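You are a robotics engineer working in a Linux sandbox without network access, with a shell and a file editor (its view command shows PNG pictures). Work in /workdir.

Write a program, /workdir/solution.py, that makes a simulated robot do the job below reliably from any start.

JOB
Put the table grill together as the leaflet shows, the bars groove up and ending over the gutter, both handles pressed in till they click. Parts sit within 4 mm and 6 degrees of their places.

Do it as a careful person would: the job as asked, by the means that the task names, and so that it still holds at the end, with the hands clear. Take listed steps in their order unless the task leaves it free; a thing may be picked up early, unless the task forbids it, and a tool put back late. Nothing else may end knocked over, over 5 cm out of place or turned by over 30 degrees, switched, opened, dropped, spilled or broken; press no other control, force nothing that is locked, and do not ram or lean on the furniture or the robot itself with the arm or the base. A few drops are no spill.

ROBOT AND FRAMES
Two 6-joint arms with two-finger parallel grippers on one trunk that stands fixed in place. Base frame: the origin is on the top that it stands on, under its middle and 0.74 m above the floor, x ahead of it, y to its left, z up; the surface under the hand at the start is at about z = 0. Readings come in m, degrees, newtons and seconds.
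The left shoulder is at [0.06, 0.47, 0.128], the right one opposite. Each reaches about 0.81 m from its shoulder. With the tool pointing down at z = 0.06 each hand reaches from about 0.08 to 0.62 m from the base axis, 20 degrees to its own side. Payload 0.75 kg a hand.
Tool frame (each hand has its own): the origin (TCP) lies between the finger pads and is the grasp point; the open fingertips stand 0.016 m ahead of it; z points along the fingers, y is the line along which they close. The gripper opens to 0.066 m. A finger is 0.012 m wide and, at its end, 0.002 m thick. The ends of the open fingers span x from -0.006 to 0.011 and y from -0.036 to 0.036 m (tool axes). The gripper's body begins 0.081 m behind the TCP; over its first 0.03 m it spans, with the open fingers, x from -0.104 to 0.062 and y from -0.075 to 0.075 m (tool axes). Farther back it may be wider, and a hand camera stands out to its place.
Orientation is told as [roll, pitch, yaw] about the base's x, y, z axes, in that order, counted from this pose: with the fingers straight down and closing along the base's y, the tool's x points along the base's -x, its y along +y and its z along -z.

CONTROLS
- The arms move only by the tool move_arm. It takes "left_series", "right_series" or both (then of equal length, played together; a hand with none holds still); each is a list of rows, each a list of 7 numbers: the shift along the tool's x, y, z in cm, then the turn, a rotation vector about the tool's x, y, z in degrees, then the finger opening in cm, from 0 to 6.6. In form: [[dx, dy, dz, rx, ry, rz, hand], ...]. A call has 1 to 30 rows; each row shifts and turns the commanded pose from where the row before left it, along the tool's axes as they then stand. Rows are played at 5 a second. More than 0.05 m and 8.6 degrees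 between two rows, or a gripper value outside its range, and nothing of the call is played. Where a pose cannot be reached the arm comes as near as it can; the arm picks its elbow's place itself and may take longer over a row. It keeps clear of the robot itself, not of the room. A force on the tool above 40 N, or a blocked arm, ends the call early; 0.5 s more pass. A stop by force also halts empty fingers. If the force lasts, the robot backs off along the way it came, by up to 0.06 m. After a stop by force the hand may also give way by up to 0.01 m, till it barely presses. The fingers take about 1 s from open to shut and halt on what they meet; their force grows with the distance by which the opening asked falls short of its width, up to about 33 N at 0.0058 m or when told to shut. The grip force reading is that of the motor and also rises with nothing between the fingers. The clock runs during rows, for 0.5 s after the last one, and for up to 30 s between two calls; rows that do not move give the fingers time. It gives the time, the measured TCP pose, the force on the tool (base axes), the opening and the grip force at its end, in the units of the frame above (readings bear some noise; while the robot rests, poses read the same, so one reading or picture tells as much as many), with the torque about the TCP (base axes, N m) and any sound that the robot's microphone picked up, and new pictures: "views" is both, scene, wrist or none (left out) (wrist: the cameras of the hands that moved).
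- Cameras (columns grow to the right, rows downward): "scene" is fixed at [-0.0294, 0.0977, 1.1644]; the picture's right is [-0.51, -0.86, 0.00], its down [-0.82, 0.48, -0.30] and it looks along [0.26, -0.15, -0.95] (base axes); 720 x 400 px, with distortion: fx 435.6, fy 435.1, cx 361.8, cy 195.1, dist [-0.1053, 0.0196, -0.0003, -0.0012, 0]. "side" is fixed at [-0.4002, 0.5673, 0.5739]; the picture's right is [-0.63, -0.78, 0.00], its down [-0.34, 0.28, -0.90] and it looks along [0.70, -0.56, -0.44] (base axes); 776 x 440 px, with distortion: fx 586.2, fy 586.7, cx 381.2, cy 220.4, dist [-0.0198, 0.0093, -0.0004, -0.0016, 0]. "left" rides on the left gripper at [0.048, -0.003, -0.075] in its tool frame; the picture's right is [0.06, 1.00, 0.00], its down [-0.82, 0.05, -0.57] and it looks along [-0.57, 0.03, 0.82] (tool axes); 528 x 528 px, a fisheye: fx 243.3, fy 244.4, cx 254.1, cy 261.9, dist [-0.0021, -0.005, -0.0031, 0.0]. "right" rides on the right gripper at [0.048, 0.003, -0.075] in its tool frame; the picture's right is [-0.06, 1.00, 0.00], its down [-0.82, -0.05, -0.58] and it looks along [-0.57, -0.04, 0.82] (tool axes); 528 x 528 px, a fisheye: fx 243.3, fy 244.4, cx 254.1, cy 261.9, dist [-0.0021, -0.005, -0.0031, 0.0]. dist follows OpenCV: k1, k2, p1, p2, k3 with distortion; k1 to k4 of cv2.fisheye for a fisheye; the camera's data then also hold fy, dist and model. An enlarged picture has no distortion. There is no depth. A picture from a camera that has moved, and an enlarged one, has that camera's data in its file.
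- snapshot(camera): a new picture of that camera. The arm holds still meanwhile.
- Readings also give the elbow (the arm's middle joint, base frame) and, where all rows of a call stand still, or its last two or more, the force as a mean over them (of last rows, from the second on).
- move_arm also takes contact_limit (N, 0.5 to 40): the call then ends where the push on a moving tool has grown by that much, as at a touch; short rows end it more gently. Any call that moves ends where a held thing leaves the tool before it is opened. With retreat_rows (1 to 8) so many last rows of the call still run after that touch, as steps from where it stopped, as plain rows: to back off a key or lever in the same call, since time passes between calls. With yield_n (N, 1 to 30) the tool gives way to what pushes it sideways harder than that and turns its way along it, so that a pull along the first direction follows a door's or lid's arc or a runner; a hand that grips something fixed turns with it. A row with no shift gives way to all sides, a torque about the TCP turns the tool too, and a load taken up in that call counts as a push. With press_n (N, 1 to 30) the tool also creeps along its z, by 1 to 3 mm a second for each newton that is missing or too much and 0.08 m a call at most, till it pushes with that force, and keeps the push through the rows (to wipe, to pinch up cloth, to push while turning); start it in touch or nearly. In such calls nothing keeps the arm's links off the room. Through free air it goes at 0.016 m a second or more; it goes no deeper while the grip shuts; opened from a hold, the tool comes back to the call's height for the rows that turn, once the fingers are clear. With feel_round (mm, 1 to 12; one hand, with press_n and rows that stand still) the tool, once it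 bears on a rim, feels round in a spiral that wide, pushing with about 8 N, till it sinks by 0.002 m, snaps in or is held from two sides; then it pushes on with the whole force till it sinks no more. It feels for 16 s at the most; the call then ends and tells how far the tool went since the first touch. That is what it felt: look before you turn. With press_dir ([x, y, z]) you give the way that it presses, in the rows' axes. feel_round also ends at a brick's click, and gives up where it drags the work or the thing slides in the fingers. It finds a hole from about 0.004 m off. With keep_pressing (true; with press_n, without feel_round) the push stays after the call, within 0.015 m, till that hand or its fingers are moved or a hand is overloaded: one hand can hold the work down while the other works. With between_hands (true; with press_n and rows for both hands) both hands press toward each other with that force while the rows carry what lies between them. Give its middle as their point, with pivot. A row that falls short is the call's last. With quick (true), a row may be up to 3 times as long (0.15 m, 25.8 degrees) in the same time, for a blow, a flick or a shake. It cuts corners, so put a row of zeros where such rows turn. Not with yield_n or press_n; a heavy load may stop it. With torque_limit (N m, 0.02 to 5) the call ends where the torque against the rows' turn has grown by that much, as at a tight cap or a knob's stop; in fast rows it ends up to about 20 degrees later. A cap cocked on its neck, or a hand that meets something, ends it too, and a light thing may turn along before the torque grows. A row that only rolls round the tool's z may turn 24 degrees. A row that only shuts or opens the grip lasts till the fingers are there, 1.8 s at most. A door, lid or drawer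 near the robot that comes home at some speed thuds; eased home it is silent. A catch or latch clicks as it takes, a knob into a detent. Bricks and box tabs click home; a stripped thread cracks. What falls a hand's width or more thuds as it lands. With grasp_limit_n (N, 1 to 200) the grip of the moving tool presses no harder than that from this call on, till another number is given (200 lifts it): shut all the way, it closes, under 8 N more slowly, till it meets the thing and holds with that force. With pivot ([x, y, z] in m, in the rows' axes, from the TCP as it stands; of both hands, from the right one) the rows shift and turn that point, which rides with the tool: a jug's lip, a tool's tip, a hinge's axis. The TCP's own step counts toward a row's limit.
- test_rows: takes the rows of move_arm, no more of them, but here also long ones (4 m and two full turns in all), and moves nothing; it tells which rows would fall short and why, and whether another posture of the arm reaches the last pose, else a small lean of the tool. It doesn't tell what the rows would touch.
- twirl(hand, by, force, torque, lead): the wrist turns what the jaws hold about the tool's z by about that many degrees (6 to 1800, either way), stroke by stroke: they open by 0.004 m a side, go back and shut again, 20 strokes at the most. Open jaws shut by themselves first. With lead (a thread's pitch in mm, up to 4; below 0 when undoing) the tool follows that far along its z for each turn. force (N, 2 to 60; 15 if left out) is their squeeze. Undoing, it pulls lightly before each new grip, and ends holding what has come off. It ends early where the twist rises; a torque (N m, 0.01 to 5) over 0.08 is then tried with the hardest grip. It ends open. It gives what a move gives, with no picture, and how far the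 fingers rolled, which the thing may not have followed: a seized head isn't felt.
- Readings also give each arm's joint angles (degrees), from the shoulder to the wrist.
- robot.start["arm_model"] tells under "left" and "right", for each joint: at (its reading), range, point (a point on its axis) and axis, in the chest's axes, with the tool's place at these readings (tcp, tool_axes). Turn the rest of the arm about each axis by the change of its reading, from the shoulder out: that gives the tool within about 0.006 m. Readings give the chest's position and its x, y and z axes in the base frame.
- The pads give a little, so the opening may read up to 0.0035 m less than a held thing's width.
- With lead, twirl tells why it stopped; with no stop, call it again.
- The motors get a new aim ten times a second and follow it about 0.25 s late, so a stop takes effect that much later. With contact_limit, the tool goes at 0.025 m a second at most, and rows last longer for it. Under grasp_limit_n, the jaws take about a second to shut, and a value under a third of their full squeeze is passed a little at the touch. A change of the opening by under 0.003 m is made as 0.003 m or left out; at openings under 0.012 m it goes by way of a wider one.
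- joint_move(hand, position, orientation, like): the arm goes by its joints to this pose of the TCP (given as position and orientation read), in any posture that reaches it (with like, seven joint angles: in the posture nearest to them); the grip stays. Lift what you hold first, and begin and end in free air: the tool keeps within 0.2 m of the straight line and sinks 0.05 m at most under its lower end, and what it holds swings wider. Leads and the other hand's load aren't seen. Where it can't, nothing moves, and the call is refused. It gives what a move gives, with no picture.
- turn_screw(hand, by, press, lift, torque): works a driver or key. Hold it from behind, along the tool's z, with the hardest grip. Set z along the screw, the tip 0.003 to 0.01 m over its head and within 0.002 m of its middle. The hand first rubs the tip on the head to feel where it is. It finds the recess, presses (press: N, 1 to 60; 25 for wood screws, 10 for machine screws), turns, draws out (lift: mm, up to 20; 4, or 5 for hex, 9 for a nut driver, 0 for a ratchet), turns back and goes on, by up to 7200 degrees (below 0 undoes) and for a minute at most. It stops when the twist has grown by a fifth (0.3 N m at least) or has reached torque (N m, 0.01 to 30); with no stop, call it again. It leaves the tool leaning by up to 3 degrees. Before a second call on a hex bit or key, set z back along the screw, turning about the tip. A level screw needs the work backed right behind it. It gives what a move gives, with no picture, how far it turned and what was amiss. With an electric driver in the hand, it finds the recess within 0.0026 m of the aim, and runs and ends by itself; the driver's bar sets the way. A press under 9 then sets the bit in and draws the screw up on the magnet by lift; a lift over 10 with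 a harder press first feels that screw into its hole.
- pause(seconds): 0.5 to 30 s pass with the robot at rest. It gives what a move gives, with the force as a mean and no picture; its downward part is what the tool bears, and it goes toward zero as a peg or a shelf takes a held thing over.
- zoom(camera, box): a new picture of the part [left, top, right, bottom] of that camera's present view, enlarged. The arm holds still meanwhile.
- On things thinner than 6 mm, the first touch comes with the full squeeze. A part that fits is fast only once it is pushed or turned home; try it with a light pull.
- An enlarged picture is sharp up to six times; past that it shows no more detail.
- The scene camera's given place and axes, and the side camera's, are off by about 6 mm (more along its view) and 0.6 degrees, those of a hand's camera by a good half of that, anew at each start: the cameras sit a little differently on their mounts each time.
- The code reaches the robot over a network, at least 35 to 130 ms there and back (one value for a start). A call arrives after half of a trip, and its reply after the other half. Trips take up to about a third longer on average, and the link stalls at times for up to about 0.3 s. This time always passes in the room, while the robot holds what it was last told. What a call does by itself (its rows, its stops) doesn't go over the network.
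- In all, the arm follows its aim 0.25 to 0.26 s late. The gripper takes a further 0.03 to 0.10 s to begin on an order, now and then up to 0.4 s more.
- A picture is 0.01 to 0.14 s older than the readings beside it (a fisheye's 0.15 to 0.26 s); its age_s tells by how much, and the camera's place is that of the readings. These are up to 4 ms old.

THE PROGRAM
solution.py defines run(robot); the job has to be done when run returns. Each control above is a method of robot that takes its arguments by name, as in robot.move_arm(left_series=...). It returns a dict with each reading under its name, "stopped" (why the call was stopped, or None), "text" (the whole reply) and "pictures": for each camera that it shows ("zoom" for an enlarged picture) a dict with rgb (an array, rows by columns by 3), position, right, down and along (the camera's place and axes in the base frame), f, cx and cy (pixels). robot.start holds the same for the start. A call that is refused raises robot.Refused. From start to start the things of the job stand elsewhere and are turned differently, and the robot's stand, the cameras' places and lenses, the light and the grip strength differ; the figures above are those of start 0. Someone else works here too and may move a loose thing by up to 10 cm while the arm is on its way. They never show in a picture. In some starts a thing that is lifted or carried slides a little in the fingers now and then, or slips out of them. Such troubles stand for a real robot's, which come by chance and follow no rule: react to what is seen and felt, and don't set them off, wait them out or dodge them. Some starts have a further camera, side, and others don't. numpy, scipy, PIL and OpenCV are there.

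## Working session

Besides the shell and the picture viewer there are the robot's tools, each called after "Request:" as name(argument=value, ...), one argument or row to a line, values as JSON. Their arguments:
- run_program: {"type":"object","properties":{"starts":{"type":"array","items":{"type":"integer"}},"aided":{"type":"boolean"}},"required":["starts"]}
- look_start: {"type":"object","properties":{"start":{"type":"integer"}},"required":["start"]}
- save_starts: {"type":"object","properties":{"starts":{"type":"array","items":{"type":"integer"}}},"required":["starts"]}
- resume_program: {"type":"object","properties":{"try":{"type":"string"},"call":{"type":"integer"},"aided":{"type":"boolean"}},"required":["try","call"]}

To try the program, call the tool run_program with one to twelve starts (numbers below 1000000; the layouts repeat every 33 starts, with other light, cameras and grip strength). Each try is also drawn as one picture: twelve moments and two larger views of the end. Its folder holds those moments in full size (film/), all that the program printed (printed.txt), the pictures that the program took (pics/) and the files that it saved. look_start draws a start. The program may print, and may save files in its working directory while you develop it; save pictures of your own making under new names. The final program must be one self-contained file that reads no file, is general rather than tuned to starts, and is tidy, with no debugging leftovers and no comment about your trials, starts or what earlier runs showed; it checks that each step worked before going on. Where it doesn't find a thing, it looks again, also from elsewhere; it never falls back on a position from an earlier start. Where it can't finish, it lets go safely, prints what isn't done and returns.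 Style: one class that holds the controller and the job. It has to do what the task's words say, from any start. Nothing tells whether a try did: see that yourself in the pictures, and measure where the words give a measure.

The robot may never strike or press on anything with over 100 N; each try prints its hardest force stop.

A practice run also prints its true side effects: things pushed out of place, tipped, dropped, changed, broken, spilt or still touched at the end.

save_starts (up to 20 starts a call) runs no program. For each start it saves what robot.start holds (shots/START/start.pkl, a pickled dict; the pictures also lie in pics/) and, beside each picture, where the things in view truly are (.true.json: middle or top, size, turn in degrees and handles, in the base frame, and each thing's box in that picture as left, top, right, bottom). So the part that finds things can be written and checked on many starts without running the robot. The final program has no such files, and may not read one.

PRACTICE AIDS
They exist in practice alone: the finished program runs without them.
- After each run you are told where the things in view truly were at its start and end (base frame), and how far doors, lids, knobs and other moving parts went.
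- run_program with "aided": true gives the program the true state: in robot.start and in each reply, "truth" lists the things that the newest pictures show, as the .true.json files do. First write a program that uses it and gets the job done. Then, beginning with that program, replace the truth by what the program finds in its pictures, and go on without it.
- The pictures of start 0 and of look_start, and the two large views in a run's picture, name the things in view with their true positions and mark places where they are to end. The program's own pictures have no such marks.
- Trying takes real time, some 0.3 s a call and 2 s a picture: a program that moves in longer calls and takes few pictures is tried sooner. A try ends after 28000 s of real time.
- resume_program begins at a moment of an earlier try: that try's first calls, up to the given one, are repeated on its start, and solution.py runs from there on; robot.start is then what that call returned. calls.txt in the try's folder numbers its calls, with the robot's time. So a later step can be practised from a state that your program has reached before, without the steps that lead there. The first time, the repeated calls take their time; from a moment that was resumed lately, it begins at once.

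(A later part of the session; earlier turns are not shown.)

Request:
run_program(
  starts=[186,187,168,171,172,173,174,175,176,177,178,179],
)

```text
start 186: the program ran to its end; ended at 2580 s after 1218 calls; force stops 0; side effects: none; picture: runs/050_start186/film.png
truly, at the start (base frame, m): grill firebox middle [0.287, -0.087, 0.051], turned -85.0 degrees; fire brick middle [0.293, -0.298, 0.01], turned 9.0 degrees; fire brick middle [0.32, -0.382, 0.01], turned 0.0 degrees; ember pan middle [0.442, -0.569, 0.01], turned 58.0 degrees; grease cup middle [0.581, -0.373, 0.017], turned -41.0 degrees; grease gutter middle [0.479, -0.29, 0.009], turned 98.0 degrees; notched rail middle [0.431, 0.21, 0.015], turned -91.0 degrees; notched rail middle [0.51, 0.2, 0.02], turned -90.0 degrees; grooved grill bar middle [0.315, 0.295, 0.019], turned -90.0 degrees; grooved grill bar middle [0.315, 0.257, 0.019], turned -90.0 degrees; grooved grill bar middle [0.315, 0.219, 0.019], turned -90.0 degrees; grooved grill bar middle [0.315, 0.181, 0.019], turned -90.0 degrees; grooved grill bar middle [0.315, 0.143, 0.019], turned -90.0 degrees; grooved grill bar middle [0.315, 0.105, 0.019], turned -90.0 degrees; wooden grill handle middle [0.581, -0.277, 0.011], turned 147.0 degrees; wooden grill handle middle [0.625, 0.194, 0.007], turned -109.0 degrees
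truly, at the end (base frame, m): grill firebox middle [0.288, -0.086, 0.051], turned -85.0 degrees; fire brick middle [0.346, -0.082, 0.042], turned 95.0 degrees; fire brick middle [0.276, -0.086, 0.042], turned -85.0 degrees; ember pan middle [0.311, -0.084, 0.062], turned 95.0 degrees; grease cup middle [0.216, -0.189, 0.039], turned -17.0 degrees; grease gutter middle [0.212, -0.091, 0.075], turned -85.0 degrees; notched rail middle [0.366, -0.079, 0.098], turned 95.0 degrees; notched rail middle [0.256, -0.088, 0.093], turned -85.0 degrees; grooved grill bar middle [0.294, 0.01, 0.108], turned -85.0 degrees; grooved grill bar middle [0.298, -0.028, 0.108], turned 95.0 degrees; grooved grill bar middle [0.303, -0.065, 0.108], turned -85.0 degrees; grooved grill bar middle [0.305, -0.103, 0.108], turned -85.0 degrees; grooved grill bar middle [0.312, -0.179, 0.108], turned 95.0 degrees; grooved grill bar middle [0.309, -0.141, 0.108], turned -85.0 degrees; wooden grill handle middle [0.3, 0.049, 0.104], turned -85.0 degrees; wooden grill handle middle [0.322, -0.218, 0.104], turned 95.0 degrees
bar 2: the bar has slipped out of the fingers
bar 5: the bar has slipped out of the fingers
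bar 5: the hand is held back
bar 5: the hand is held back
bar 5: the bar has slipped out of the fingers
bar 6: the bar is not where it was seen
bar 6: the hand is held back
bar 6: the hand is held back
bar 6: the bar is not where it was seen
bar 6: the bar has slipped out of the fingers
bar 3: the bar is not clearly seen at its seat
The grill is put together.

start 187: the program ran to its end; ended at 3164 s after 1380 calls; force stops 1, the hardest at 42 N; side effects: none; picture: runs/050_start187/film.png
truly, at the start (base frame, m): grill firebox middle [0.299, -0.095, 0.051], turned -91.0 degrees; fire brick middle [0.318, -0.311, 0.01], turned 2.0 degrees; fire brick middle [0.332, -0.384, 0.01], turned 2.0 degrees; ember pan middle [0.387, -0.563, 0.01], turned -89.0 degrees; grease cup middle [0.503, -0.23, 0.017], turned 59.0 degrees; grease gutter middle [0.583, -0.358, 0.009], turned -10.0 degrees; notched rail middle [0.46, 0.2, 0.02], turned -90.0 degrees; notched rail middle [0.51, 0.2, 0.02], turned -90.0 degrees; grooved grill bar middle [0.231, 0.395, 0.009], turned 135.0 degrees; grooved grill bar middle [0.627, 0.251, 0.009], turned -35.0 degrees; grooved grill bar middle [0.315, 0.219, 0.019], turned -90.0 degrees; grooved grill bar middle [0.315, 0.181, 0.019], turned -90.0 degrees; grooved grill bar middle [0.315, 0.143, 0.019], turned -90.0 degrees; grooved grill bar middle [0.315, 0.105, 0.019], turned -90.0 degrees; wooden grill handle middle [0.563, 0.08, 0.007], turned 146.0 degrees; wooden grill handle middle [0.597, -0.04, 0.018], turned -39.0 degrees
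truly, at the end (base frame, m): grill firebox middle [0.295, -0.095, 0.051], turned -92.0 degrees; fire brick middle [0.352, -0.098, 0.042], turned 88.0 degrees; fire brick middle [0.283, -0.093, 0.045], turned -92.0 degrees; ember pan middle [0.314, -0.098, 0.064], turned 88.0 degrees; grease cup middle [0.49, -0.217, 0.017], turned 44.0 degrees; grease gutter middle [0.583, -0.358, 0.009], turned -10.0 degrees; notched rail middle [0.46, 0.199, 0.02], turned -90.0 degrees; notched rail middle [0.511, 0.2, 0.02], turned -90.0 degrees; grooved grill bar middle [0.231, 0.395, 0.009], turned 135.0 degrees; grooved grill bar middle [0.627, 0.251, 0.009], turned -35.0 degrees; grooved grill bar middle [0.315, 0.219, 0.019], turned -90.0 degrees; grooved grill bar middle [0.315, 0.181, 0.019], turned -90.0 degrees; grooved grill bar middle [0.315, 0.143, 0.019], turned -90.0 degrees; grooved grill bar middle [0.315, 0.105, 0.019], turned -90.0 degrees; wooden grill handle middle [0.563, 0.08, 0.007], turned 146.0 degrees; wooden grill handle middle [0.597, -0.04, 0.018], turned -39.0 degrees
ember pan: the pan does not sit right
ember pan: the pan does not sit right
ember pan: the pan does not sit right
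ember pan: the pan does not sit right
ember pan: the pan does not sit right
ember pan: the pan does not sit right
brick 1: the fingers did not close on the brick as they should
brick 1: the fingers land on something
brick 1: the fingers did not close on the brick as they should
brick 1: the brick is not where it was seen
brick 1: the hand is held back
brick 1: stopped in row 5 (right hand): the held thing left the tool; the commanded pose is now the measured one
brick 1: the fingers did not close on the brick as they should
brick 1: the fingers did not close on the brick as they should
brick 1: the brick had to be pushed free
brick 1: the brick is not where it was seen
brick 1: the brick is not where it was seen
brick 1: the brick had to be pushed free
brick 2: the fingers did not close on the brick as they should
brick 2: the brick is not where it was seen
brick 2: the brick had to be pushed free
brick 2: stopped in row 13 (left hand): the force on the tool passed its limit at 42 N (the readings are from after the stop); the commanded pose is now the measured one
brick 2: the brick is not where it was seen
brick 2: the fingers did not close on the brick as they should
brick 2: the brick has slipped out of the fingers
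brick 2: the fingers did not close on the brick as they should
brick 2: the brick has slipped out of the fingers
brick 2: the fingers did not close on the brick as they should
brick 2: the fingers did not close on the brick as they should
brick 2: the brick has gone
Not done: brick 1, brick 2, ember pan, grease cup, gutter, upper rail, lower rail, bar 1, bar 2, bar 3, bar 4, bar 5, bar 6, handle 1, handle 2.

start 168: the program ran to its end; ended at 1492 s after 766 calls; force stops 0; side effects: none; picture: runs/050_start168/film.png
truly, at the start (base frame, m): grill firebox middle [0.2, 0.061, 0.051], turned -97.0 degrees; fire brick middle [0.299, -0.15, 0.01], turned 1.0 degrees; fire brick middle [0.317, -0.253, 0.01], turned 9.0 degrees; ember pan middle [0.313, -0.42, 0.01], turned 20.0 degrees; grease cup middle [0.589, -0.034, 0.017], turned 95.0 degrees; grease gutter middle [0.495, -0.168, 0.009], turned -108.0 degrees; notched rail middle [0.438, 0.342, 0.015], turned -89.0 degrees; notched rail middle [0.51, 0.35, 0.02], turned -90.0 degrees; grooved grill bar middle [0.315, 0.445, 0.019], turned -90.0 degrees; grooved grill bar middle [0.326, 0.569, 0.009], turned -89.0 degrees; grooved grill bar middle [0.315, 0.369, 0.019], turned -90.0 degrees; grooved grill bar middle [0.315, 0.331, 0.019], turned -90.0 degrees; grooved grill bar middle [0.315, 0.293, 0.019], turned -90.0 degrees; grooved grill bar middle [0.315, 0.255, 0.019], turned -90.0 degrees; wooden grill handle middle [0.384, 0.135, 0.007], turned -170.0 degrees; wooden grill handle middle [0.568, 0.202, 0.007], turned 167.0 degrees
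truly, at the end (base frame, m): grill firebox middle [0.2, 0.061, 0.051], turned -97.0 degrees; fire brick middle [0.257, 0.055, 0.042], turned -97.0 degrees; fire brick middle [0.188, 0.062, 0.042], turned 83.0 degrees; ember pan middle [0.223, 0.059, 0.062], turned 83.0 degrees; grease cup middle [0.108, -0.024, 0.039], turned 103.0 degrees; grease gutter middle [0.123, 0.07, 0.075], turned -97.0 degrees; notched rail middle [0.168, 0.066, 0.093], turned 83.0 degrees; notched rail middle [0.278, 0.052, 0.098], turned 83.0 degrees; grooved grill bar middle [0.225, 0.155, 0.108], turned -97.0 degrees; grooved grill bar middle [0.219, 0.117, 0.108], turned -97.0 degrees; grooved grill bar middle [0.207, 0.004, 0.108], turned 83.0 degrees; grooved grill bar middle [0.212, 0.041, 0.108], turned 83.0 degrees; grooved grill bar middle [0.217, 0.079, 0.108], turned 83.0 degrees; grooved grill bar middle [0.204, -0.034, 0.108], turned 83.0 degrees; wooden grill handle middle [0.238, 0.192, 0.104], turned 83.0 degrees; wooden grill handle middle [0.207, -0.074, 0.104], turned 83.0 degrees
bar 2: the bar has gone
The grill is put together.

start 171: the program ran to its end; ended at 1571 s after 783 calls; force stops 0; side effects: none; picture: runs/050_start171/film.png
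truly, at the start (base frame, m): grill firebox middle [0.349, 0.102, 0.051], turned -85.0 degrees; fire brick middle [0.32, -0.1, 0.01], turned 0.0 degrees; fire brick middle [0.371, -0.179, 0.01], turned 0.0 degrees; ember pan middle [0.281, -0.335, 0.01], turned -1.0 degrees; grease cup middle [0.609, -0.169, 0.017], turned -54.0 degrees; grease gutter middle [0.543, -0.139, 0.009], turned -87.0 degrees; notched rail middle [0.46, 0.4, 0.02], turned -90.0 degrees; notched rail middle [0.564, 0.385, 0.015], turned -83.0 degrees; grooved grill bar middle [0.315, 0.495, 0.019], turned -90.0 degrees; grooved grill bar middle [0.315, 0.457, 0.019], turned -90.0 degrees; grooved grill bar middle [0.315, 0.419, 0.019], turned -90.0 degrees; grooved grill bar middle [0.315, 0.381, 0.019], turned -90.0 degrees; grooved grill bar middle [0.315, 0.343, 0.019], turned -90.0 degrees; grooved grill bar middle [0.315, 0.305, 0.019], turned -90.0 degrees; wooden grill handle middle [0.526, 0.011, 0.007], turned -13.0 degrees; wooden grill handle middle [0.525, 0.21, 0.007], turned -86.0 degrees
truly, at the end (base frame, m): grill firebox middle [0.349, 0.102, 0.051], turned -85.0 degrees; fire brick middle [0.406, 0.108, 0.042], turned -85.0 degrees; fire brick middle [0.337, 0.1, 0.042], turned -85.0 degrees; ember pan middle [0.371, 0.106, 0.062], turned -85.0 degrees; grease cup middle [0.275, 0.0, 0.039], turned -21.0 degrees; grease gutter middle [0.272, 0.097, 0.075], turned -86.0 degrees; notched rail middle [0.316, 0.099, 0.093], turned 95.0 degrees; notched rail middle [0.426, 0.108, 0.098], turned 95.0 degrees; grooved grill bar middle [0.369, 0.046, 0.108], turned 95.0 degrees; grooved grill bar middle [0.365, 0.084, 0.108], turned -85.0 degrees; grooved grill bar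 middle [0.362, 0.122, 0.108], turned 95.0 degrees; grooved grill bar middle [0.356, 0.159, 0.108], turned 95.0 degrees; grooved grill bar middle [0.355, 0.198, 0.108], turned -85.0 degrees; grooved grill bar middle [0.371, 0.008, 0.108], turned -85.0 degrees; wooden grill handle middle [0.36, 0.237, 0.104], turned -85.0 degrees; wooden grill handle middle [0.382, -0.03, 0.104], turned 95.0 degrees
bar 3: the bar has slipped out of the fingers
The grill is put together.

start 172: the program ran to its end; ended at 1571 s after 804 calls; force stops 0; side effects: none; picture: runs/050_start172/film.png
truly, at the start (base frame, m): grill firebox middle [0.233, 0.093, 0.051], turned -16.0 degrees; fire brick middle [0.321, -0.091, 0.01], turned 0.0 degrees; fire brick middle [0.24, -0.193, 0.01], turned 10.0 degrees; ember pan middle [0.291, -0.379, 0.01], turned -165.0 degrees; grease cup middle [0.469, -0.064, 0.017], turned 74.0 degrees; grease gutter middle [0.502, -0.216, 0.009], turned -64.0 degrees; notched rail middle [0.46, 0.4, 0.02], turned -90.0 degrees; notched rail middle [0.51, 0.4, 0.02], turned -90.0 degrees; grooved grill bar middle [0.388, 0.618, 0.009], turned -56.0 degrees; grooved grill bar middle [0.315, 0.457, 0.019], turned -90.0 degrees; grooved grill bar middle [0.315, 0.419, 0.019], turned -90.0 degrees; grooved grill bar middle [0.315, 0.381, 0.019], turned -90.0 degrees; grooved grill bar middle [0.315, 0.343, 0.019], turned -90.0 degrees; grooved grill bar middle [0.569, 0.35, 0.009], turned 5.0 degrees; wooden grill handle middle [0.565, -0.011, 0.007], turned 12.0 degrees; wooden grill handle middle [0.459, 0.226, 0.007], turned 170.0 degrees
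truly, at the end (base frame, m): grill firebox middle [0.233, 0.093, 0.051], turned -16.0 degrees; fire brick middle [0.25, 0.148, 0.042], turned 164.0 degrees; fire brick middle [0.228, 0.082, 0.042], turned -16.0 degrees; ember pan middle [0.24, 0.114, 0.062], turned 163.0 degrees; grease cup middle [0.303, -0.012, 0.039], turned 178.0 degrees; grease gutter middle [0.212, 0.019, 0.075], turned 164.0 degrees; notched rail middle [0.255, 0.167, 0.098], turned 164.0 degrees; notched rail middle [0.224, 0.061, 0.093], turned 164.0 degrees; grooved grill bar middle [0.183, 0.124, 0.108], turned 164.0 degrees; grooved grill bar middle [0.328, 0.079, 0.108], turned -16.0 degrees; grooved grill bar middle [0.291, 0.089, 0.108], turned -16.0 degrees; grooved grill bar middle [0.255, 0.101, 0.108], turned -16.0 degrees; grooved grill bar middle [0.219, 0.111, 0.108], turned 164.0 degrees; grooved grill bar middle [0.146, 0.133, 0.108], turned -16.0 degrees; wooden grill handle middle [0.368, 0.077, 0.104], turned -16.0 degrees; wooden grill handle middle [0.11, 0.152, 0.104], turned 164.0 degrees
brick 1: the brick is not where it was seen
handle 1: the handle had to be pushed free
The grill is put together.

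start 173: the program ran to its end; ended at 2148 s after 1025 calls; force stops 0; side effects: none; picture: runs/050_start173/film.png
truly, at the start (base frame, m): grill firebox middle [0.233, 0.04, 0.051], turned -86.0 degrees; fire brick middle [0.27, -0.15, 0.01], turned 0.0 degrees; fire brick middle [0.148, -0.224, 0.01], turned -4.0 degrees; ember pan middle [0.299, -0.377, 0.01], turned -161.0 degrees; grease cup middle [0.662, -0.119, 0.017], turned 37.0 degrees; grease gutter middle [0.497, -0.194, 0.009], turned -92.0 degrees; notched rail middle [0.4, 0.362, 0.02], turned -84.0 degrees; notched rail middle [0.487, 0.366, 0.015], turned -85.0 degrees; grooved grill bar middle [0.239, 0.526, 0.007], turned -115.0 degrees; grooved grill bar middle [0.265, 0.407, 0.019], turned -90.0 degrees; grooved grill bar middle [0.265, 0.369, 0.019], turned -90.0 degrees; grooved grill bar middle [0.265, 0.331, 0.019], turned -90.0 degrees; grooved grill bar middle [0.265, 0.293, 0.019], turned -90.0 degrees; grooved grill bar middle [0.265, 0.255, 0.019], turned -90.0 degrees; wooden grill handle middle [0.414, 0.144, 0.007], turned -130.0 degrees; wooden grill handle middle [0.432, -0.026, 0.007], turned 162.0 degrees
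truly, at the end (base frame, m): grill firebox middle [0.234, 0.04, 0.051], turned -86.0 degrees; fire brick middle [0.291, 0.043, 0.042], turned -86.0 degrees; fire brick middle [0.221, 0.041, 0.042], turned -86.0 degrees; ember pan middle [0.257, 0.042, 0.062], turned -86.0 degrees; grease cup middle [0.159, -0.062, 0.039], turned 68.0 degrees; grease gutter middle [0.157, 0.036, 0.075], turned 94.0 degrees; notched rail middle [0.202, 0.039, 0.093], turned -86.0 degrees; notched rail middle [0.312, 0.046, 0.098], turned 94.0 degrees; grooved grill bar middle [0.255, -0.053, 0.108], turned 94.0 degrees; grooved grill bar middle [0.251, -0.015, 0.108], turned 94.0 degrees; grooved grill bar middle [0.25, 0.023, 0.108], turned 94.0 degrees; grooved grill bar middle [0.247, 0.06, 0.108], turned 94.0 degrees; grooved grill bar middle [0.24, 0.136, 0.108], turned -86.0 degrees; grooved grill bar middle [0.245, 0.098, 0.108], turned 94.0 degrees; wooden grill handle middle [0.265, -0.092, 0.104], turned -86.0 degrees; wooden grill handle middle [0.247, 0.175, 0.104], turned 94.0 degrees
brick 2: the brick has slipped out of the fingers
grease cup: the cup has slipped out of the fingers
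gutter: the gutter has slipped out of the fingers
gutter: the gutter has shifted in the fingers
upper rail: the rail has slipped out of the fingers
lower rail: the rail has shifted in the fingers
bar 5: the bar has slipped out of the fingers
The grill is put together.

start 174: the program ran to its end; ended at 1707 s after 879 calls; force stops 1, the hardest at 44 N; side effects: none; picture: runs/050_start174/film.png
truly, at the start (base frame, m): grill firebox middle [0.299, 0.013, 0.051], turned 171.0 degrees; fire brick middle [0.215, -0.205, 0.01], turned 2.0 degrees; fire brick middle [0.324, -0.294, 0.01], turned 0.0 degrees; ember pan middle [0.389, -0.408, 0.01], turned -9.0 degrees; grease cup middle [0.443, -0.186, 0.017], turned -148.0 degrees; grease gutter middle [0.555, -0.179, 0.009], turned 106.0 degrees; notched rail middle [0.44, 0.287, 0.015], turned -89.0 degrees; notched rail middle [0.51, 0.3, 0.02], turned -90.0 degrees; grooved grill bar middle [0.453, 0.504, 0.009], turned -66.0 degrees; grooved grill bar middle [0.315, 0.357, 0.019], turned -90.0 degrees; grooved grill bar middle [0.315, 0.319, 0.019], turned -90.0 degrees; grooved grill bar middle [0.315, 0.281, 0.019], turned -90.0 degrees; grooved grill bar middle [0.315, 0.243, 0.019], turned -90.0 degrees; grooved grill bar middle [0.315, 0.205, 0.019], turned -90.0 degrees; wooden grill handle middle [0.613, 0.237, 0.008], turned -80.0 degrees; wooden grill handle middle [0.575, 0.373, 0.007], turned -93.0 degrees
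truly, at the end (base frame, m): grill firebox middle [0.3, 0.014, 0.051], turned 171.0 degrees; fire brick middle [0.301, 0.027, 0.042], turned -9.0 degrees; fire brick middle [0.291, -0.042, 0.042], turned -9.0 degrees; ember pan middle [0.296, -0.008, 0.062], turned -9.0 degrees; grease cup middle [0.218, 0.11, 0.039], turned -126.0 degrees; grease gutter middle [0.31, 0.09, 0.075], turned 171.0 degrees; notched rail middle [0.305, 0.046, 0.093], turned -9.0 degrees; notched rail middle [0.288, -0.062, 0.098], turned -9.0 degrees; grooved grill bar middle [0.391, -0.015, 0.108], turned -9.0 degrees; grooved grill bar middle [0.204, 0.015, 0.108], turned 171.0 degrees; grooved grill bar middle [0.241, 0.008, 0.108], turned 171.0 degrees; grooved grill bar middle [0.279, 0.004, 0.108], turned 171.0 degrees; grooved grill bar middle [0.316, -0.004, 0.108], turned -9.0 degrees; grooved grill bar middle [0.354, -0.009, 0.108], turned -9.0 degrees; wooden grill handle middle [0.164, 0.013, 0.104], turned 171.0 degrees; wooden grill handle middle [0.429, -0.029, 0.104], turned -9.0 degrees
brick 1: stopped in row 8 (right hand): the force on the tool passed its limit at 44 N (the readings are from after the stop); the commanded pose is now the measured one
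brick 2: the brick is not where it was seen
gutter: the gutter had to be pushed free
gutter: the gutter does not sit right
The grill is put together.

start 175: the program ran to its end; ended at 1469 s after 725 calls; force stops 0; side effects: none; picture: runs/050_start175/film.png
truly, at the start (base frame, m): grill firebox middle [0.237, 0.066, 0.051], turned 1.0 degrees; fire brick middle [0.327, -0.096, 0.01], turned -6.0 degrees; fire brick middle [0.325, -0.174, 0.01], turned 2.0 degrees; ember pan middle [0.432, -0.35, 0.01], turned -87.0 degrees; grease cup middle [0.603, -0.167, 0.017], turned 30.0 degrees; grease gutter middle [0.536, -0.163, 0.009], turned -94.0 degrees; notched rail middle [0.46, 0.4, 0.02], turned -90.0 degrees; notched rail middle [0.51, 0.4, 0.02], turned -90.0 degrees; grooved grill bar middle [0.315, 0.495, 0.019], turned -90.0 degrees; grooved grill bar middle [0.315, 0.457, 0.019], turned -90.0 degrees; grooved grill bar middle [0.315, 0.419, 0.019], turned -90.0 degrees; grooved grill bar middle [0.576, 0.401, 0.009], turned -177.0 degrees; grooved grill bar middle [0.315, 0.343, 0.019], turned -90.0 degrees; grooved grill bar middle [0.315, 0.305, 0.019], turned -90.0 degrees; wooden grill handle middle [0.532, 0.215, 0.007], turned -89.0 degrees; wooden grill handle middle [0.576, 0.012, 0.007], turned -179.0 degrees
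truly, at the end (base frame, m): grill firebox middle [0.237, 0.066, 0.051], turned 1.0 degrees; fire brick middle [0.237, 0.054, 0.042], turned 1.0 degrees; fire brick middle [0.237, 0.123, 0.042], turned 1.0 degrees; ember pan middle [0.237, 0.088, 0.062], turned -179.0 degrees; grease cup middle [0.334, -0.013, 0.039], turned 76.0 degrees; grease gutter middle [0.239, -0.01, 0.075], turned 1.0 degrees; notched rail middle [0.236, 0.143, 0.098], turned -179.0 degrees; notched rail middle [0.238, 0.033, 0.093], turned -179.0 degrees; grooved grill bar middle [0.256, 0.08, 0.108], turned 1.0 degrees; grooved grill bar middle [0.294, 0.08, 0.108], turned -179.0 degrees; grooved grill bar middle [0.332, 0.081, 0.108], turned -179.0 degrees; grooved grill bar middle [0.142, 0.078, 0.108], turned 1.0 degrees; grooved grill bar middle [0.218, 0.08, 0.108], turned -179.0 degrees; grooved grill bar middle [0.18, 0.077, 0.108], turned -179.0 degrees; wooden grill handle middle [0.103, 0.086, 0.104], turned -179.0 degrees; wooden grill handle middle [0.371, 0.091, 0.104], turned 1.0 degrees
The grill is put together.

start 176: the program ran to its end; ended at 1774 s after 852 calls; force stops 0; side effects: none; picture: runs/050_start176/film.png
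truly, at the start (base frame, m): grill firebox middle [0.344, -0.038, 0.051], turned -92.0 degrees; fire brick middle [0.292, -0.243, 0.01], turned 0.0 degrees; fire brick middle [0.235, -0.328, 0.01], turned -5.0 degrees; ember pan middle [0.323, -0.488, 0.01], turned -143.0 degrees; grease cup middle [0.498, -0.244, 0.017], turned -169.0 degrees; grease gutter middle [0.636, -0.309, 0.009], turned -176.0 degrees; notched rail middle [0.46, 0.25, 0.02], turned -90.0 degrees; notched rail middle [0.541, 0.257, 0.015], turned -95.0 degrees; grooved grill bar middle [0.315, 0.345, 0.019], turned -90.0 degrees; grooved grill bar middle [0.331, 0.437, 0.009], turned 72.0 degrees; grooved grill bar middle [0.315, 0.269, 0.019], turned -90.0 degrees; grooved grill bar middle [0.315, 0.231, 0.019], turned -90.0 degrees; grooved grill bar middle [0.315, 0.193, 0.019], turned -90.0 degrees; grooved grill bar middle [0.315, 0.155, 0.019], turned -90.0 degrees; wooden grill handle middle [0.53, 0.07, 0.007], turned -94.0 degrees; wooden grill handle middle [0.51, -0.164, 0.007], turned -103.0 degrees
truly, at the end (base frame, m): grill firebox middle [0.344, -0.038, 0.051], turned -92.0 degrees; fire brick middle [0.401, -0.041, 0.042], turned 88.0 degrees; fire brick middle [0.331, -0.036, 0.042], turned -92.0 degrees; ember pan middle [0.366, -0.037, 0.062], turned 88.0 degrees; grease cup middle [0.259, -0.13, 0.039], turned 83.0 degrees; grease gutter middle [0.268, -0.033, 0.075], turned -92.0 degrees; notched rail middle [0.311, -0.035, 0.093], turned -92.0 degrees; notched rail middle [0.421, -0.041, 0.098], turned -92.0 degrees; grooved grill bar middle [0.361, 0.019, 0.108], turned 87.0 degrees; grooved grill bar middle [0.362, 0.057, 0.108], turned -93.0 degrees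; grooved grill bar middle [0.356, -0.095, 0.108], turned 87.0 degrees; grooved grill bar middle [0.357, -0.057, 0.108], turned -93.0 degrees; grooved grill bar middle [0.359, -0.019, 0.108], turned 87.0 degrees; grooved grill bar middle [0.355, -0.133, 0.108], turned 87.0 degrees; wooden grill handle middle [0.371, 0.095, 0.104], turned 88.0 degrees; wooden grill handle middle [0.361, -0.172, 0.104], turned -93.0 degrees
bar 4: out of reach
bar 5: the bar has slipped out of the fingers
The grill is put together.

start 177: the program ran to its end; ended at 2448 s after 1186 calls; force stops 0; side effects: none; picture: runs/050_start177/film.png
truly, at the start (base frame, m): grill firebox middle [0.266, 0.028, 0.051], turned 1.0 degrees; fire brick middle [0.36, -0.161, 0.01], turned 0.0 degrees; fire brick middle [0.286, -0.235, 0.01], turned -3.0 degrees; ember pan middle [0.411, -0.418, 0.01], turned -78.0 degrees; grease cup middle [0.553, -0.041, 0.017], turned 38.0 degrees; grease gutter middle [0.544, -0.228, 0.009], turned -85.0 degrees; notched rail middle [0.433, 0.376, 0.015], turned -93.0 degrees; notched rail middle [0.51, 0.35, 0.02], turned -90.0 degrees; grooved grill bar middle [0.591, 0.41, 0.009], turned 16.0 degrees; grooved grill bar middle [0.226, 0.489, 0.009], turned 146.0 degrees; grooved grill bar middle [0.315, 0.369, 0.019], turned -90.0 degrees; grooved grill bar middle [0.315, 0.331, 0.019], turned -90.0 degrees; grooved grill bar middle [0.422, 0.175, 0.009], turned 92.0 degrees; grooved grill bar middle [0.315, 0.255, 0.019], turned -90.0 degrees; wooden grill handle middle [0.525, 0.093, 0.04], turned -90.0 degrees; wooden grill handle middle [0.6, 0.072, 0.016], turned 180.0 degrees
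truly, at the end (base frame, m): grill firebox middle [0.33, 0.004, 0.051], turned 2.0 degrees; fire brick middle [0.328, 0.061, 0.042], turned 2.0 degrees; fire brick middle [0.331, -0.008, 0.042], turned -178.0 degrees; ember pan middle [0.33, 0.026, 0.062], turned 2.0 degrees; grease cup middle [0.43, -0.073, 0.039], turned 87.0 degrees; grease gutter middle [0.335, -0.072, 0.075], turned -178.0 degrees; notched rail middle [0.326, 0.082, 0.098], turned -178.0 degrees; notched rail middle [0.332, -0.028, 0.093], turned 2.0 degrees; grooved grill bar middle [0.273, 0.014, 0.108], turned 3.0 degrees; grooved grill bar middle [0.387, 0.02, 0.108], turned -177.0 degrees; grooved grill bar middle [0.311, 0.016, 0.108], turned -177.0 degrees; grooved grill bar middle [0.349, 0.018, 0.108], turned 3.0 degrees; grooved grill bar middle [0.424, 0.024, 0.108], turned -177.0 degrees; grooved grill bar middle [0.235, 0.014, 0.108], turned -177.0 degrees; wooden grill handle middle [0.196, 0.021, 0.104], turned -177.0 degrees; wooden grill handle middle [0.463, 0.032, 0.104], turned 2.0 degrees
brick 1: the firebox is not where it was seen
ember pan: the grill has been disturbed
bar 3: the bar has slipped out of the fingers
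bar 6: out of reach
handle 1: the handle had to be pushed free
handle 1: the handle is not where it was seen
handle 2: no handle is to be seen
handle 2: no handle is to be seen
The grill is put together.

start 178: the program ran to its end; ended at 1436 s after 734 calls; force stops 0; side effects: none; picture: runs/050_start178/film.png
truly, at the start (base frame, m): grill firebox middle [0.244, 0.003, 0.051], turned -96.0 degrees; fire brick middle [0.228, -0.205, 0.01], turned -3.0 degrees; fire brick middle [0.261, -0.286, 0.01], turned 5.0 degrees; ember pan middle [0.287, -0.431, 0.01], turned -177.0 degrees; grease cup middle [0.401, -0.319, 0.017], turned 175.0 degrees; grease gutter middle [0.476, -0.277, 0.009], turned -98.0 degrees; notched rail middle [0.41, 0.3, 0.02], turned -90.0 degrees; notched rail middle [0.486, 0.3, 0.015], turned -93.0 degrees; grooved grill bar middle [0.265, 0.395, 0.019], turned -90.0 degrees; grooved grill bar middle [0.265, 0.357, 0.019], turned -90.0 degrees; grooved grill bar middle [0.367, 0.5, 0.009], turned 87.0 degrees; grooved grill bar middle [0.265, 0.281, 0.019], turned -90.0 degrees; grooved grill bar middle [0.265, 0.243, 0.019], turned -90.0 degrees; grooved grill bar middle [0.536, 0.239, 0.007], turned 0.0 degrees; wooden grill handle middle [0.435, 0.056, 0.02], turned -29.0 degrees; wooden grill handle middle [0.527, -0.102, 0.007], turned 178.0 degrees
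truly, at the end (base frame, m): grill firebox middle [0.244, 0.003, 0.051], turned -96.0 degrees; fire brick middle [0.302, -0.004, 0.042], turned -96.0 degrees; fire brick middle [0.232, 0.005, 0.042], turned 84.0 degrees; ember pan middle [0.267, -0.001, 0.062], turned -96.0 degrees; grease cup middle [0.153, -0.083, 0.039], turned 1.0 degrees; grease gutter middle [0.169, 0.012, 0.075], turned -96.0 degrees; notched rail middle [0.212, 0.006, 0.093], turned 84.0 degrees; notched rail middle [0.322, -0.006, 0.098], turned -96.0 degrees; grooved grill bar middle [0.254, -0.056, 0.108], turned 84.0 degrees; grooved grill bar middle [0.258, -0.018, 0.108], turned 84.0 degrees; grooved grill bar middle [0.269, 0.096, 0.108], turned 84.0 degrees; grooved grill bar middle [0.261, 0.02, 0.108], turned 84.0 degrees; grooved grill bar middle [0.264, 0.058, 0.108], turned 84.0 degrees; grooved grill bar middle [0.248, -0.093, 0.108], turned -96.0 degrees; wooden grill handle middle [0.281, 0.134, 0.104], turned -96.0 degrees; wooden grill handle middle [0.252, -0.133, 0.104], turned -96.0 degrees
brick 1: the brick has slipped out of the fingers
gutter: the gutter does not sit right
The grill is put together.

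start 179: the program ran to its end; ended at 1336 s after 703 calls; force stops 0; side effects: none; picture: runs/050_start179/film.png
truly, at the start (base frame, m): grill firebox middle [0.354, 0.006, 0.051], turned -85.0 degrees; fire brick middle [0.229, -0.21, 0.01], turned -1.0 degrees; fire brick middle [0.332, -0.297, 0.01], turned 1.0 degrees; ember pan middle [0.369, -0.415, 0.01], turned 10.0 degrees; grease cup middle [0.434, -0.207, 0.017], turned -1.0 degrees; grease gutter middle [0.524, -0.217, 0.009], turned -89.0 degrees; notched rail middle [0.46, 0.3, 0.02], turned -90.0 degrees; notched rail middle [0.51, 0.3, 0.02], turned -90.0 degrees; grooved grill bar middle [0.315, 0.395, 0.019], turned -90.0 degrees; grooved grill bar middle [0.315, 0.357, 0.019], turned -90.0 degrees; grooved grill bar middle [0.315, 0.319, 0.019], turned -90.0 degrees; grooved grill bar middle [0.288, 0.483, 0.009], turned -86.0 degrees; grooved grill bar middle [0.315, 0.243, 0.019], turned -90.0 degrees; grooved grill bar middle [0.315, 0.205, 0.019], turned -90.0 degrees; wooden grill handle middle [0.57, 0.238, 0.007], turned 82.0 degrees; wooden grill handle middle [0.525, -0.023, 0.04], turned -90.0 degrees
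truly, at the end (base frame, m): grill firebox middle [0.354, 0.006, 0.051], turned -85.0 degrees; fire brick middle [0.411, 0.01, 0.042], turned -85.0 degrees; fire brick middle [0.342, 0.006, 0.042], turned -85.0 degrees; ember pan middle [0.378, 0.01, 0.062], turned -85.0 degrees; grease cup middle [0.281, -0.096, 0.039], turned -131.0 degrees; grease gutter middle [0.279, 0.001, 0.075], turned 95.0 degrees; notched rail middle [0.432, 0.012, 0.098], turned -85.0 degrees; notched rail middle [0.322, 0.003, 0.093], turned 95.0 degrees; grooved grill bar middle [0.375, -0.05, 0.108], turned 95.0 degrees; grooved grill bar middle [0.366, 0.025, 0.108], turned 95.0 degrees; grooved grill bar middle [0.37, -0.012, 0.108], turned 95.0 degrees; grooved grill bar middle [0.36, 0.101, 0.108], turned -85.0 degrees; grooved grill bar middle [0.365, 0.063, 0.108], turned -85.0 degrees; grooved grill bar middle [0.378, -0.088, 0.108], turned -85.0 degrees; wooden grill handle middle [0.388, -0.126, 0.104], turned -85.0 degrees; wooden grill handle middle [0.365, 0.141, 0.104], turned -86.0 degrees
The grill is put together.
```

```bash
cd /workdir && cmp solution.py tools/final_050.py; cat tools/ends.py; python3 tools/ends.py <<'E'
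186 | 288 -86 -85 | 346 -82 276 -86 311 -84 216 -189 212 -91 366 -79 256 -88 294 10 298 -28 303 -65 305 -103 312 -179 309 -141 300 49 322 -218
168 | 200 61 -97 | 257 55 188 62 223 59 108 -24 123 70 168 66 278 52 225 155 219 117 207 4 212 41 217 79 204 -34 238 192 207 -74
171 | 349 102 -85 | 406 108 337 100 371 106 275 0 272 97 316 99 426 108 369 46 365 84 362 122 356 159 355 198 371 8 360 237 382 -30
172 | 233 93 -16 | 250 148 228 82 240 114 303 -12 212 19 255 167 224 61 183 124 328 79 291 89 255 101 219 111 146 133 368 77 110 152
173 | 234 40 -86 | 291 43 221 41 257 42 159 -62 157 36 202 39 312 46 255 -53 251 -15 250 23 247 60 240 136 245 98 265 -92 247 175
174 | 300 14 171 | 301 27 291 -42 296 -8 218 110 310 90 305 46 288 -62 391 -15 204 15 241 8 279 4 316 -4 354 -9 164 13 429 -29
175 | 237 66 1 | 237 54 237 123 237 88 334 -13 239 -10 236 143 238 33 256 80 294 80 332 81 142 78 218 80 180 77 103 86 371 91
176 | 344 -38 -92 | 401 -41 331 -36 366 -37 259 -130 268 -33 311 -35 421 -41 361 19 362 57 356 -95 357 -57 359 -19 355 -133 371 95 361 -172
177 | 330 4 2 | 328 61 331 -8 330 26 430 -73 335 -72 326 82 332 -28 273 14 387 20 311 16 349 18 424 24 235 14 196 21 463 32
178 | 244 3 -96 | 302 -4 232 5 267 -1 153 -83 169 12 212 6 322 -6 254 -56 258 -18 269 96 261 20 264 58 248 -93 281 134 252 -133
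179 | 354 6 -85 | 411 10 342 6 378 10 281 -96 279 1 432 12 322 3 375 -50 366 25 370 -12 360 101 365 63 378 -88 388 -126 365 141
E
```

```text
"""Checks end positions typed from a reply. Line: start | fb x y yaw | x y of brick,brick,pan,cup,gutter,rail,rail,6 bars,2 handles (mm)"""
import sys,numpy as np
S=[[(0,-35.5),(0,35.5)]]*2+[[(0,0)],[(96,-104)],[(0,-99.5)]]+[[(0,55),(0,-55)]]*2+[[(x,-8) for x in(-95,-57,-19,19,57,95)]]*6+[[(-134,0),(134,0)]]*2
N='brick brick pan cup gutter rail rail bar bar bar bar bar bar handle handle'.split()
for line in sys.stdin:
    v=[float(x) for x in line.replace('|',' ').split()]
    if not v: continue
    P=np.array(v[4:]).reshape(-1,2);assert len(P)==15,(v[0],len(P))
    def offs(yaw):
        a=np.radians(yaw);R=np.array([[np.cos(a),-np.sin(a)],[np.sin(a),np.cos(a)]]);o=np.array(v[1:3])+22.7*R[:,1]
        return np.array([min(((p-o)@R-s for s in np.array(ss)),key=np.linalg.norm) for p,ss in zip(P,S)])
    d=min((offs(v[3]+e) for e in np.arange(-.5,.51,.1)),key=lambda d:(d[[5,6,13,14]]**2).sum()+(d[7:13,0]**2).sum())
    n=np.linalg.norm(d,axis=1);print(int(v[0]),'worst %.1f'%n.max(),' '.join('%s(%.1f,%.1f)'%(N[i],*d[i]) for i in range(15) if n[i]>2.2))
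186 worst 2.1 
168 worst 2.4 bar(-0.8,-2.3)
171 worst 3.2 pan(-2.2,-0.5) bar(0.7,-3.2)
172 worst 2.4 bar(-0.2,-2.4)
173 worst 2.2 bar(-0.4,-2.2)
174 worst 2.0 
175 worst 2.7 bar(0.2,-2.7)
176 worst 2.2 
177 worst 2.4 bar(0.5,-2.3)
178 worst 1.8 
179 worst 2.5 pan(-2.0,1.5)
```

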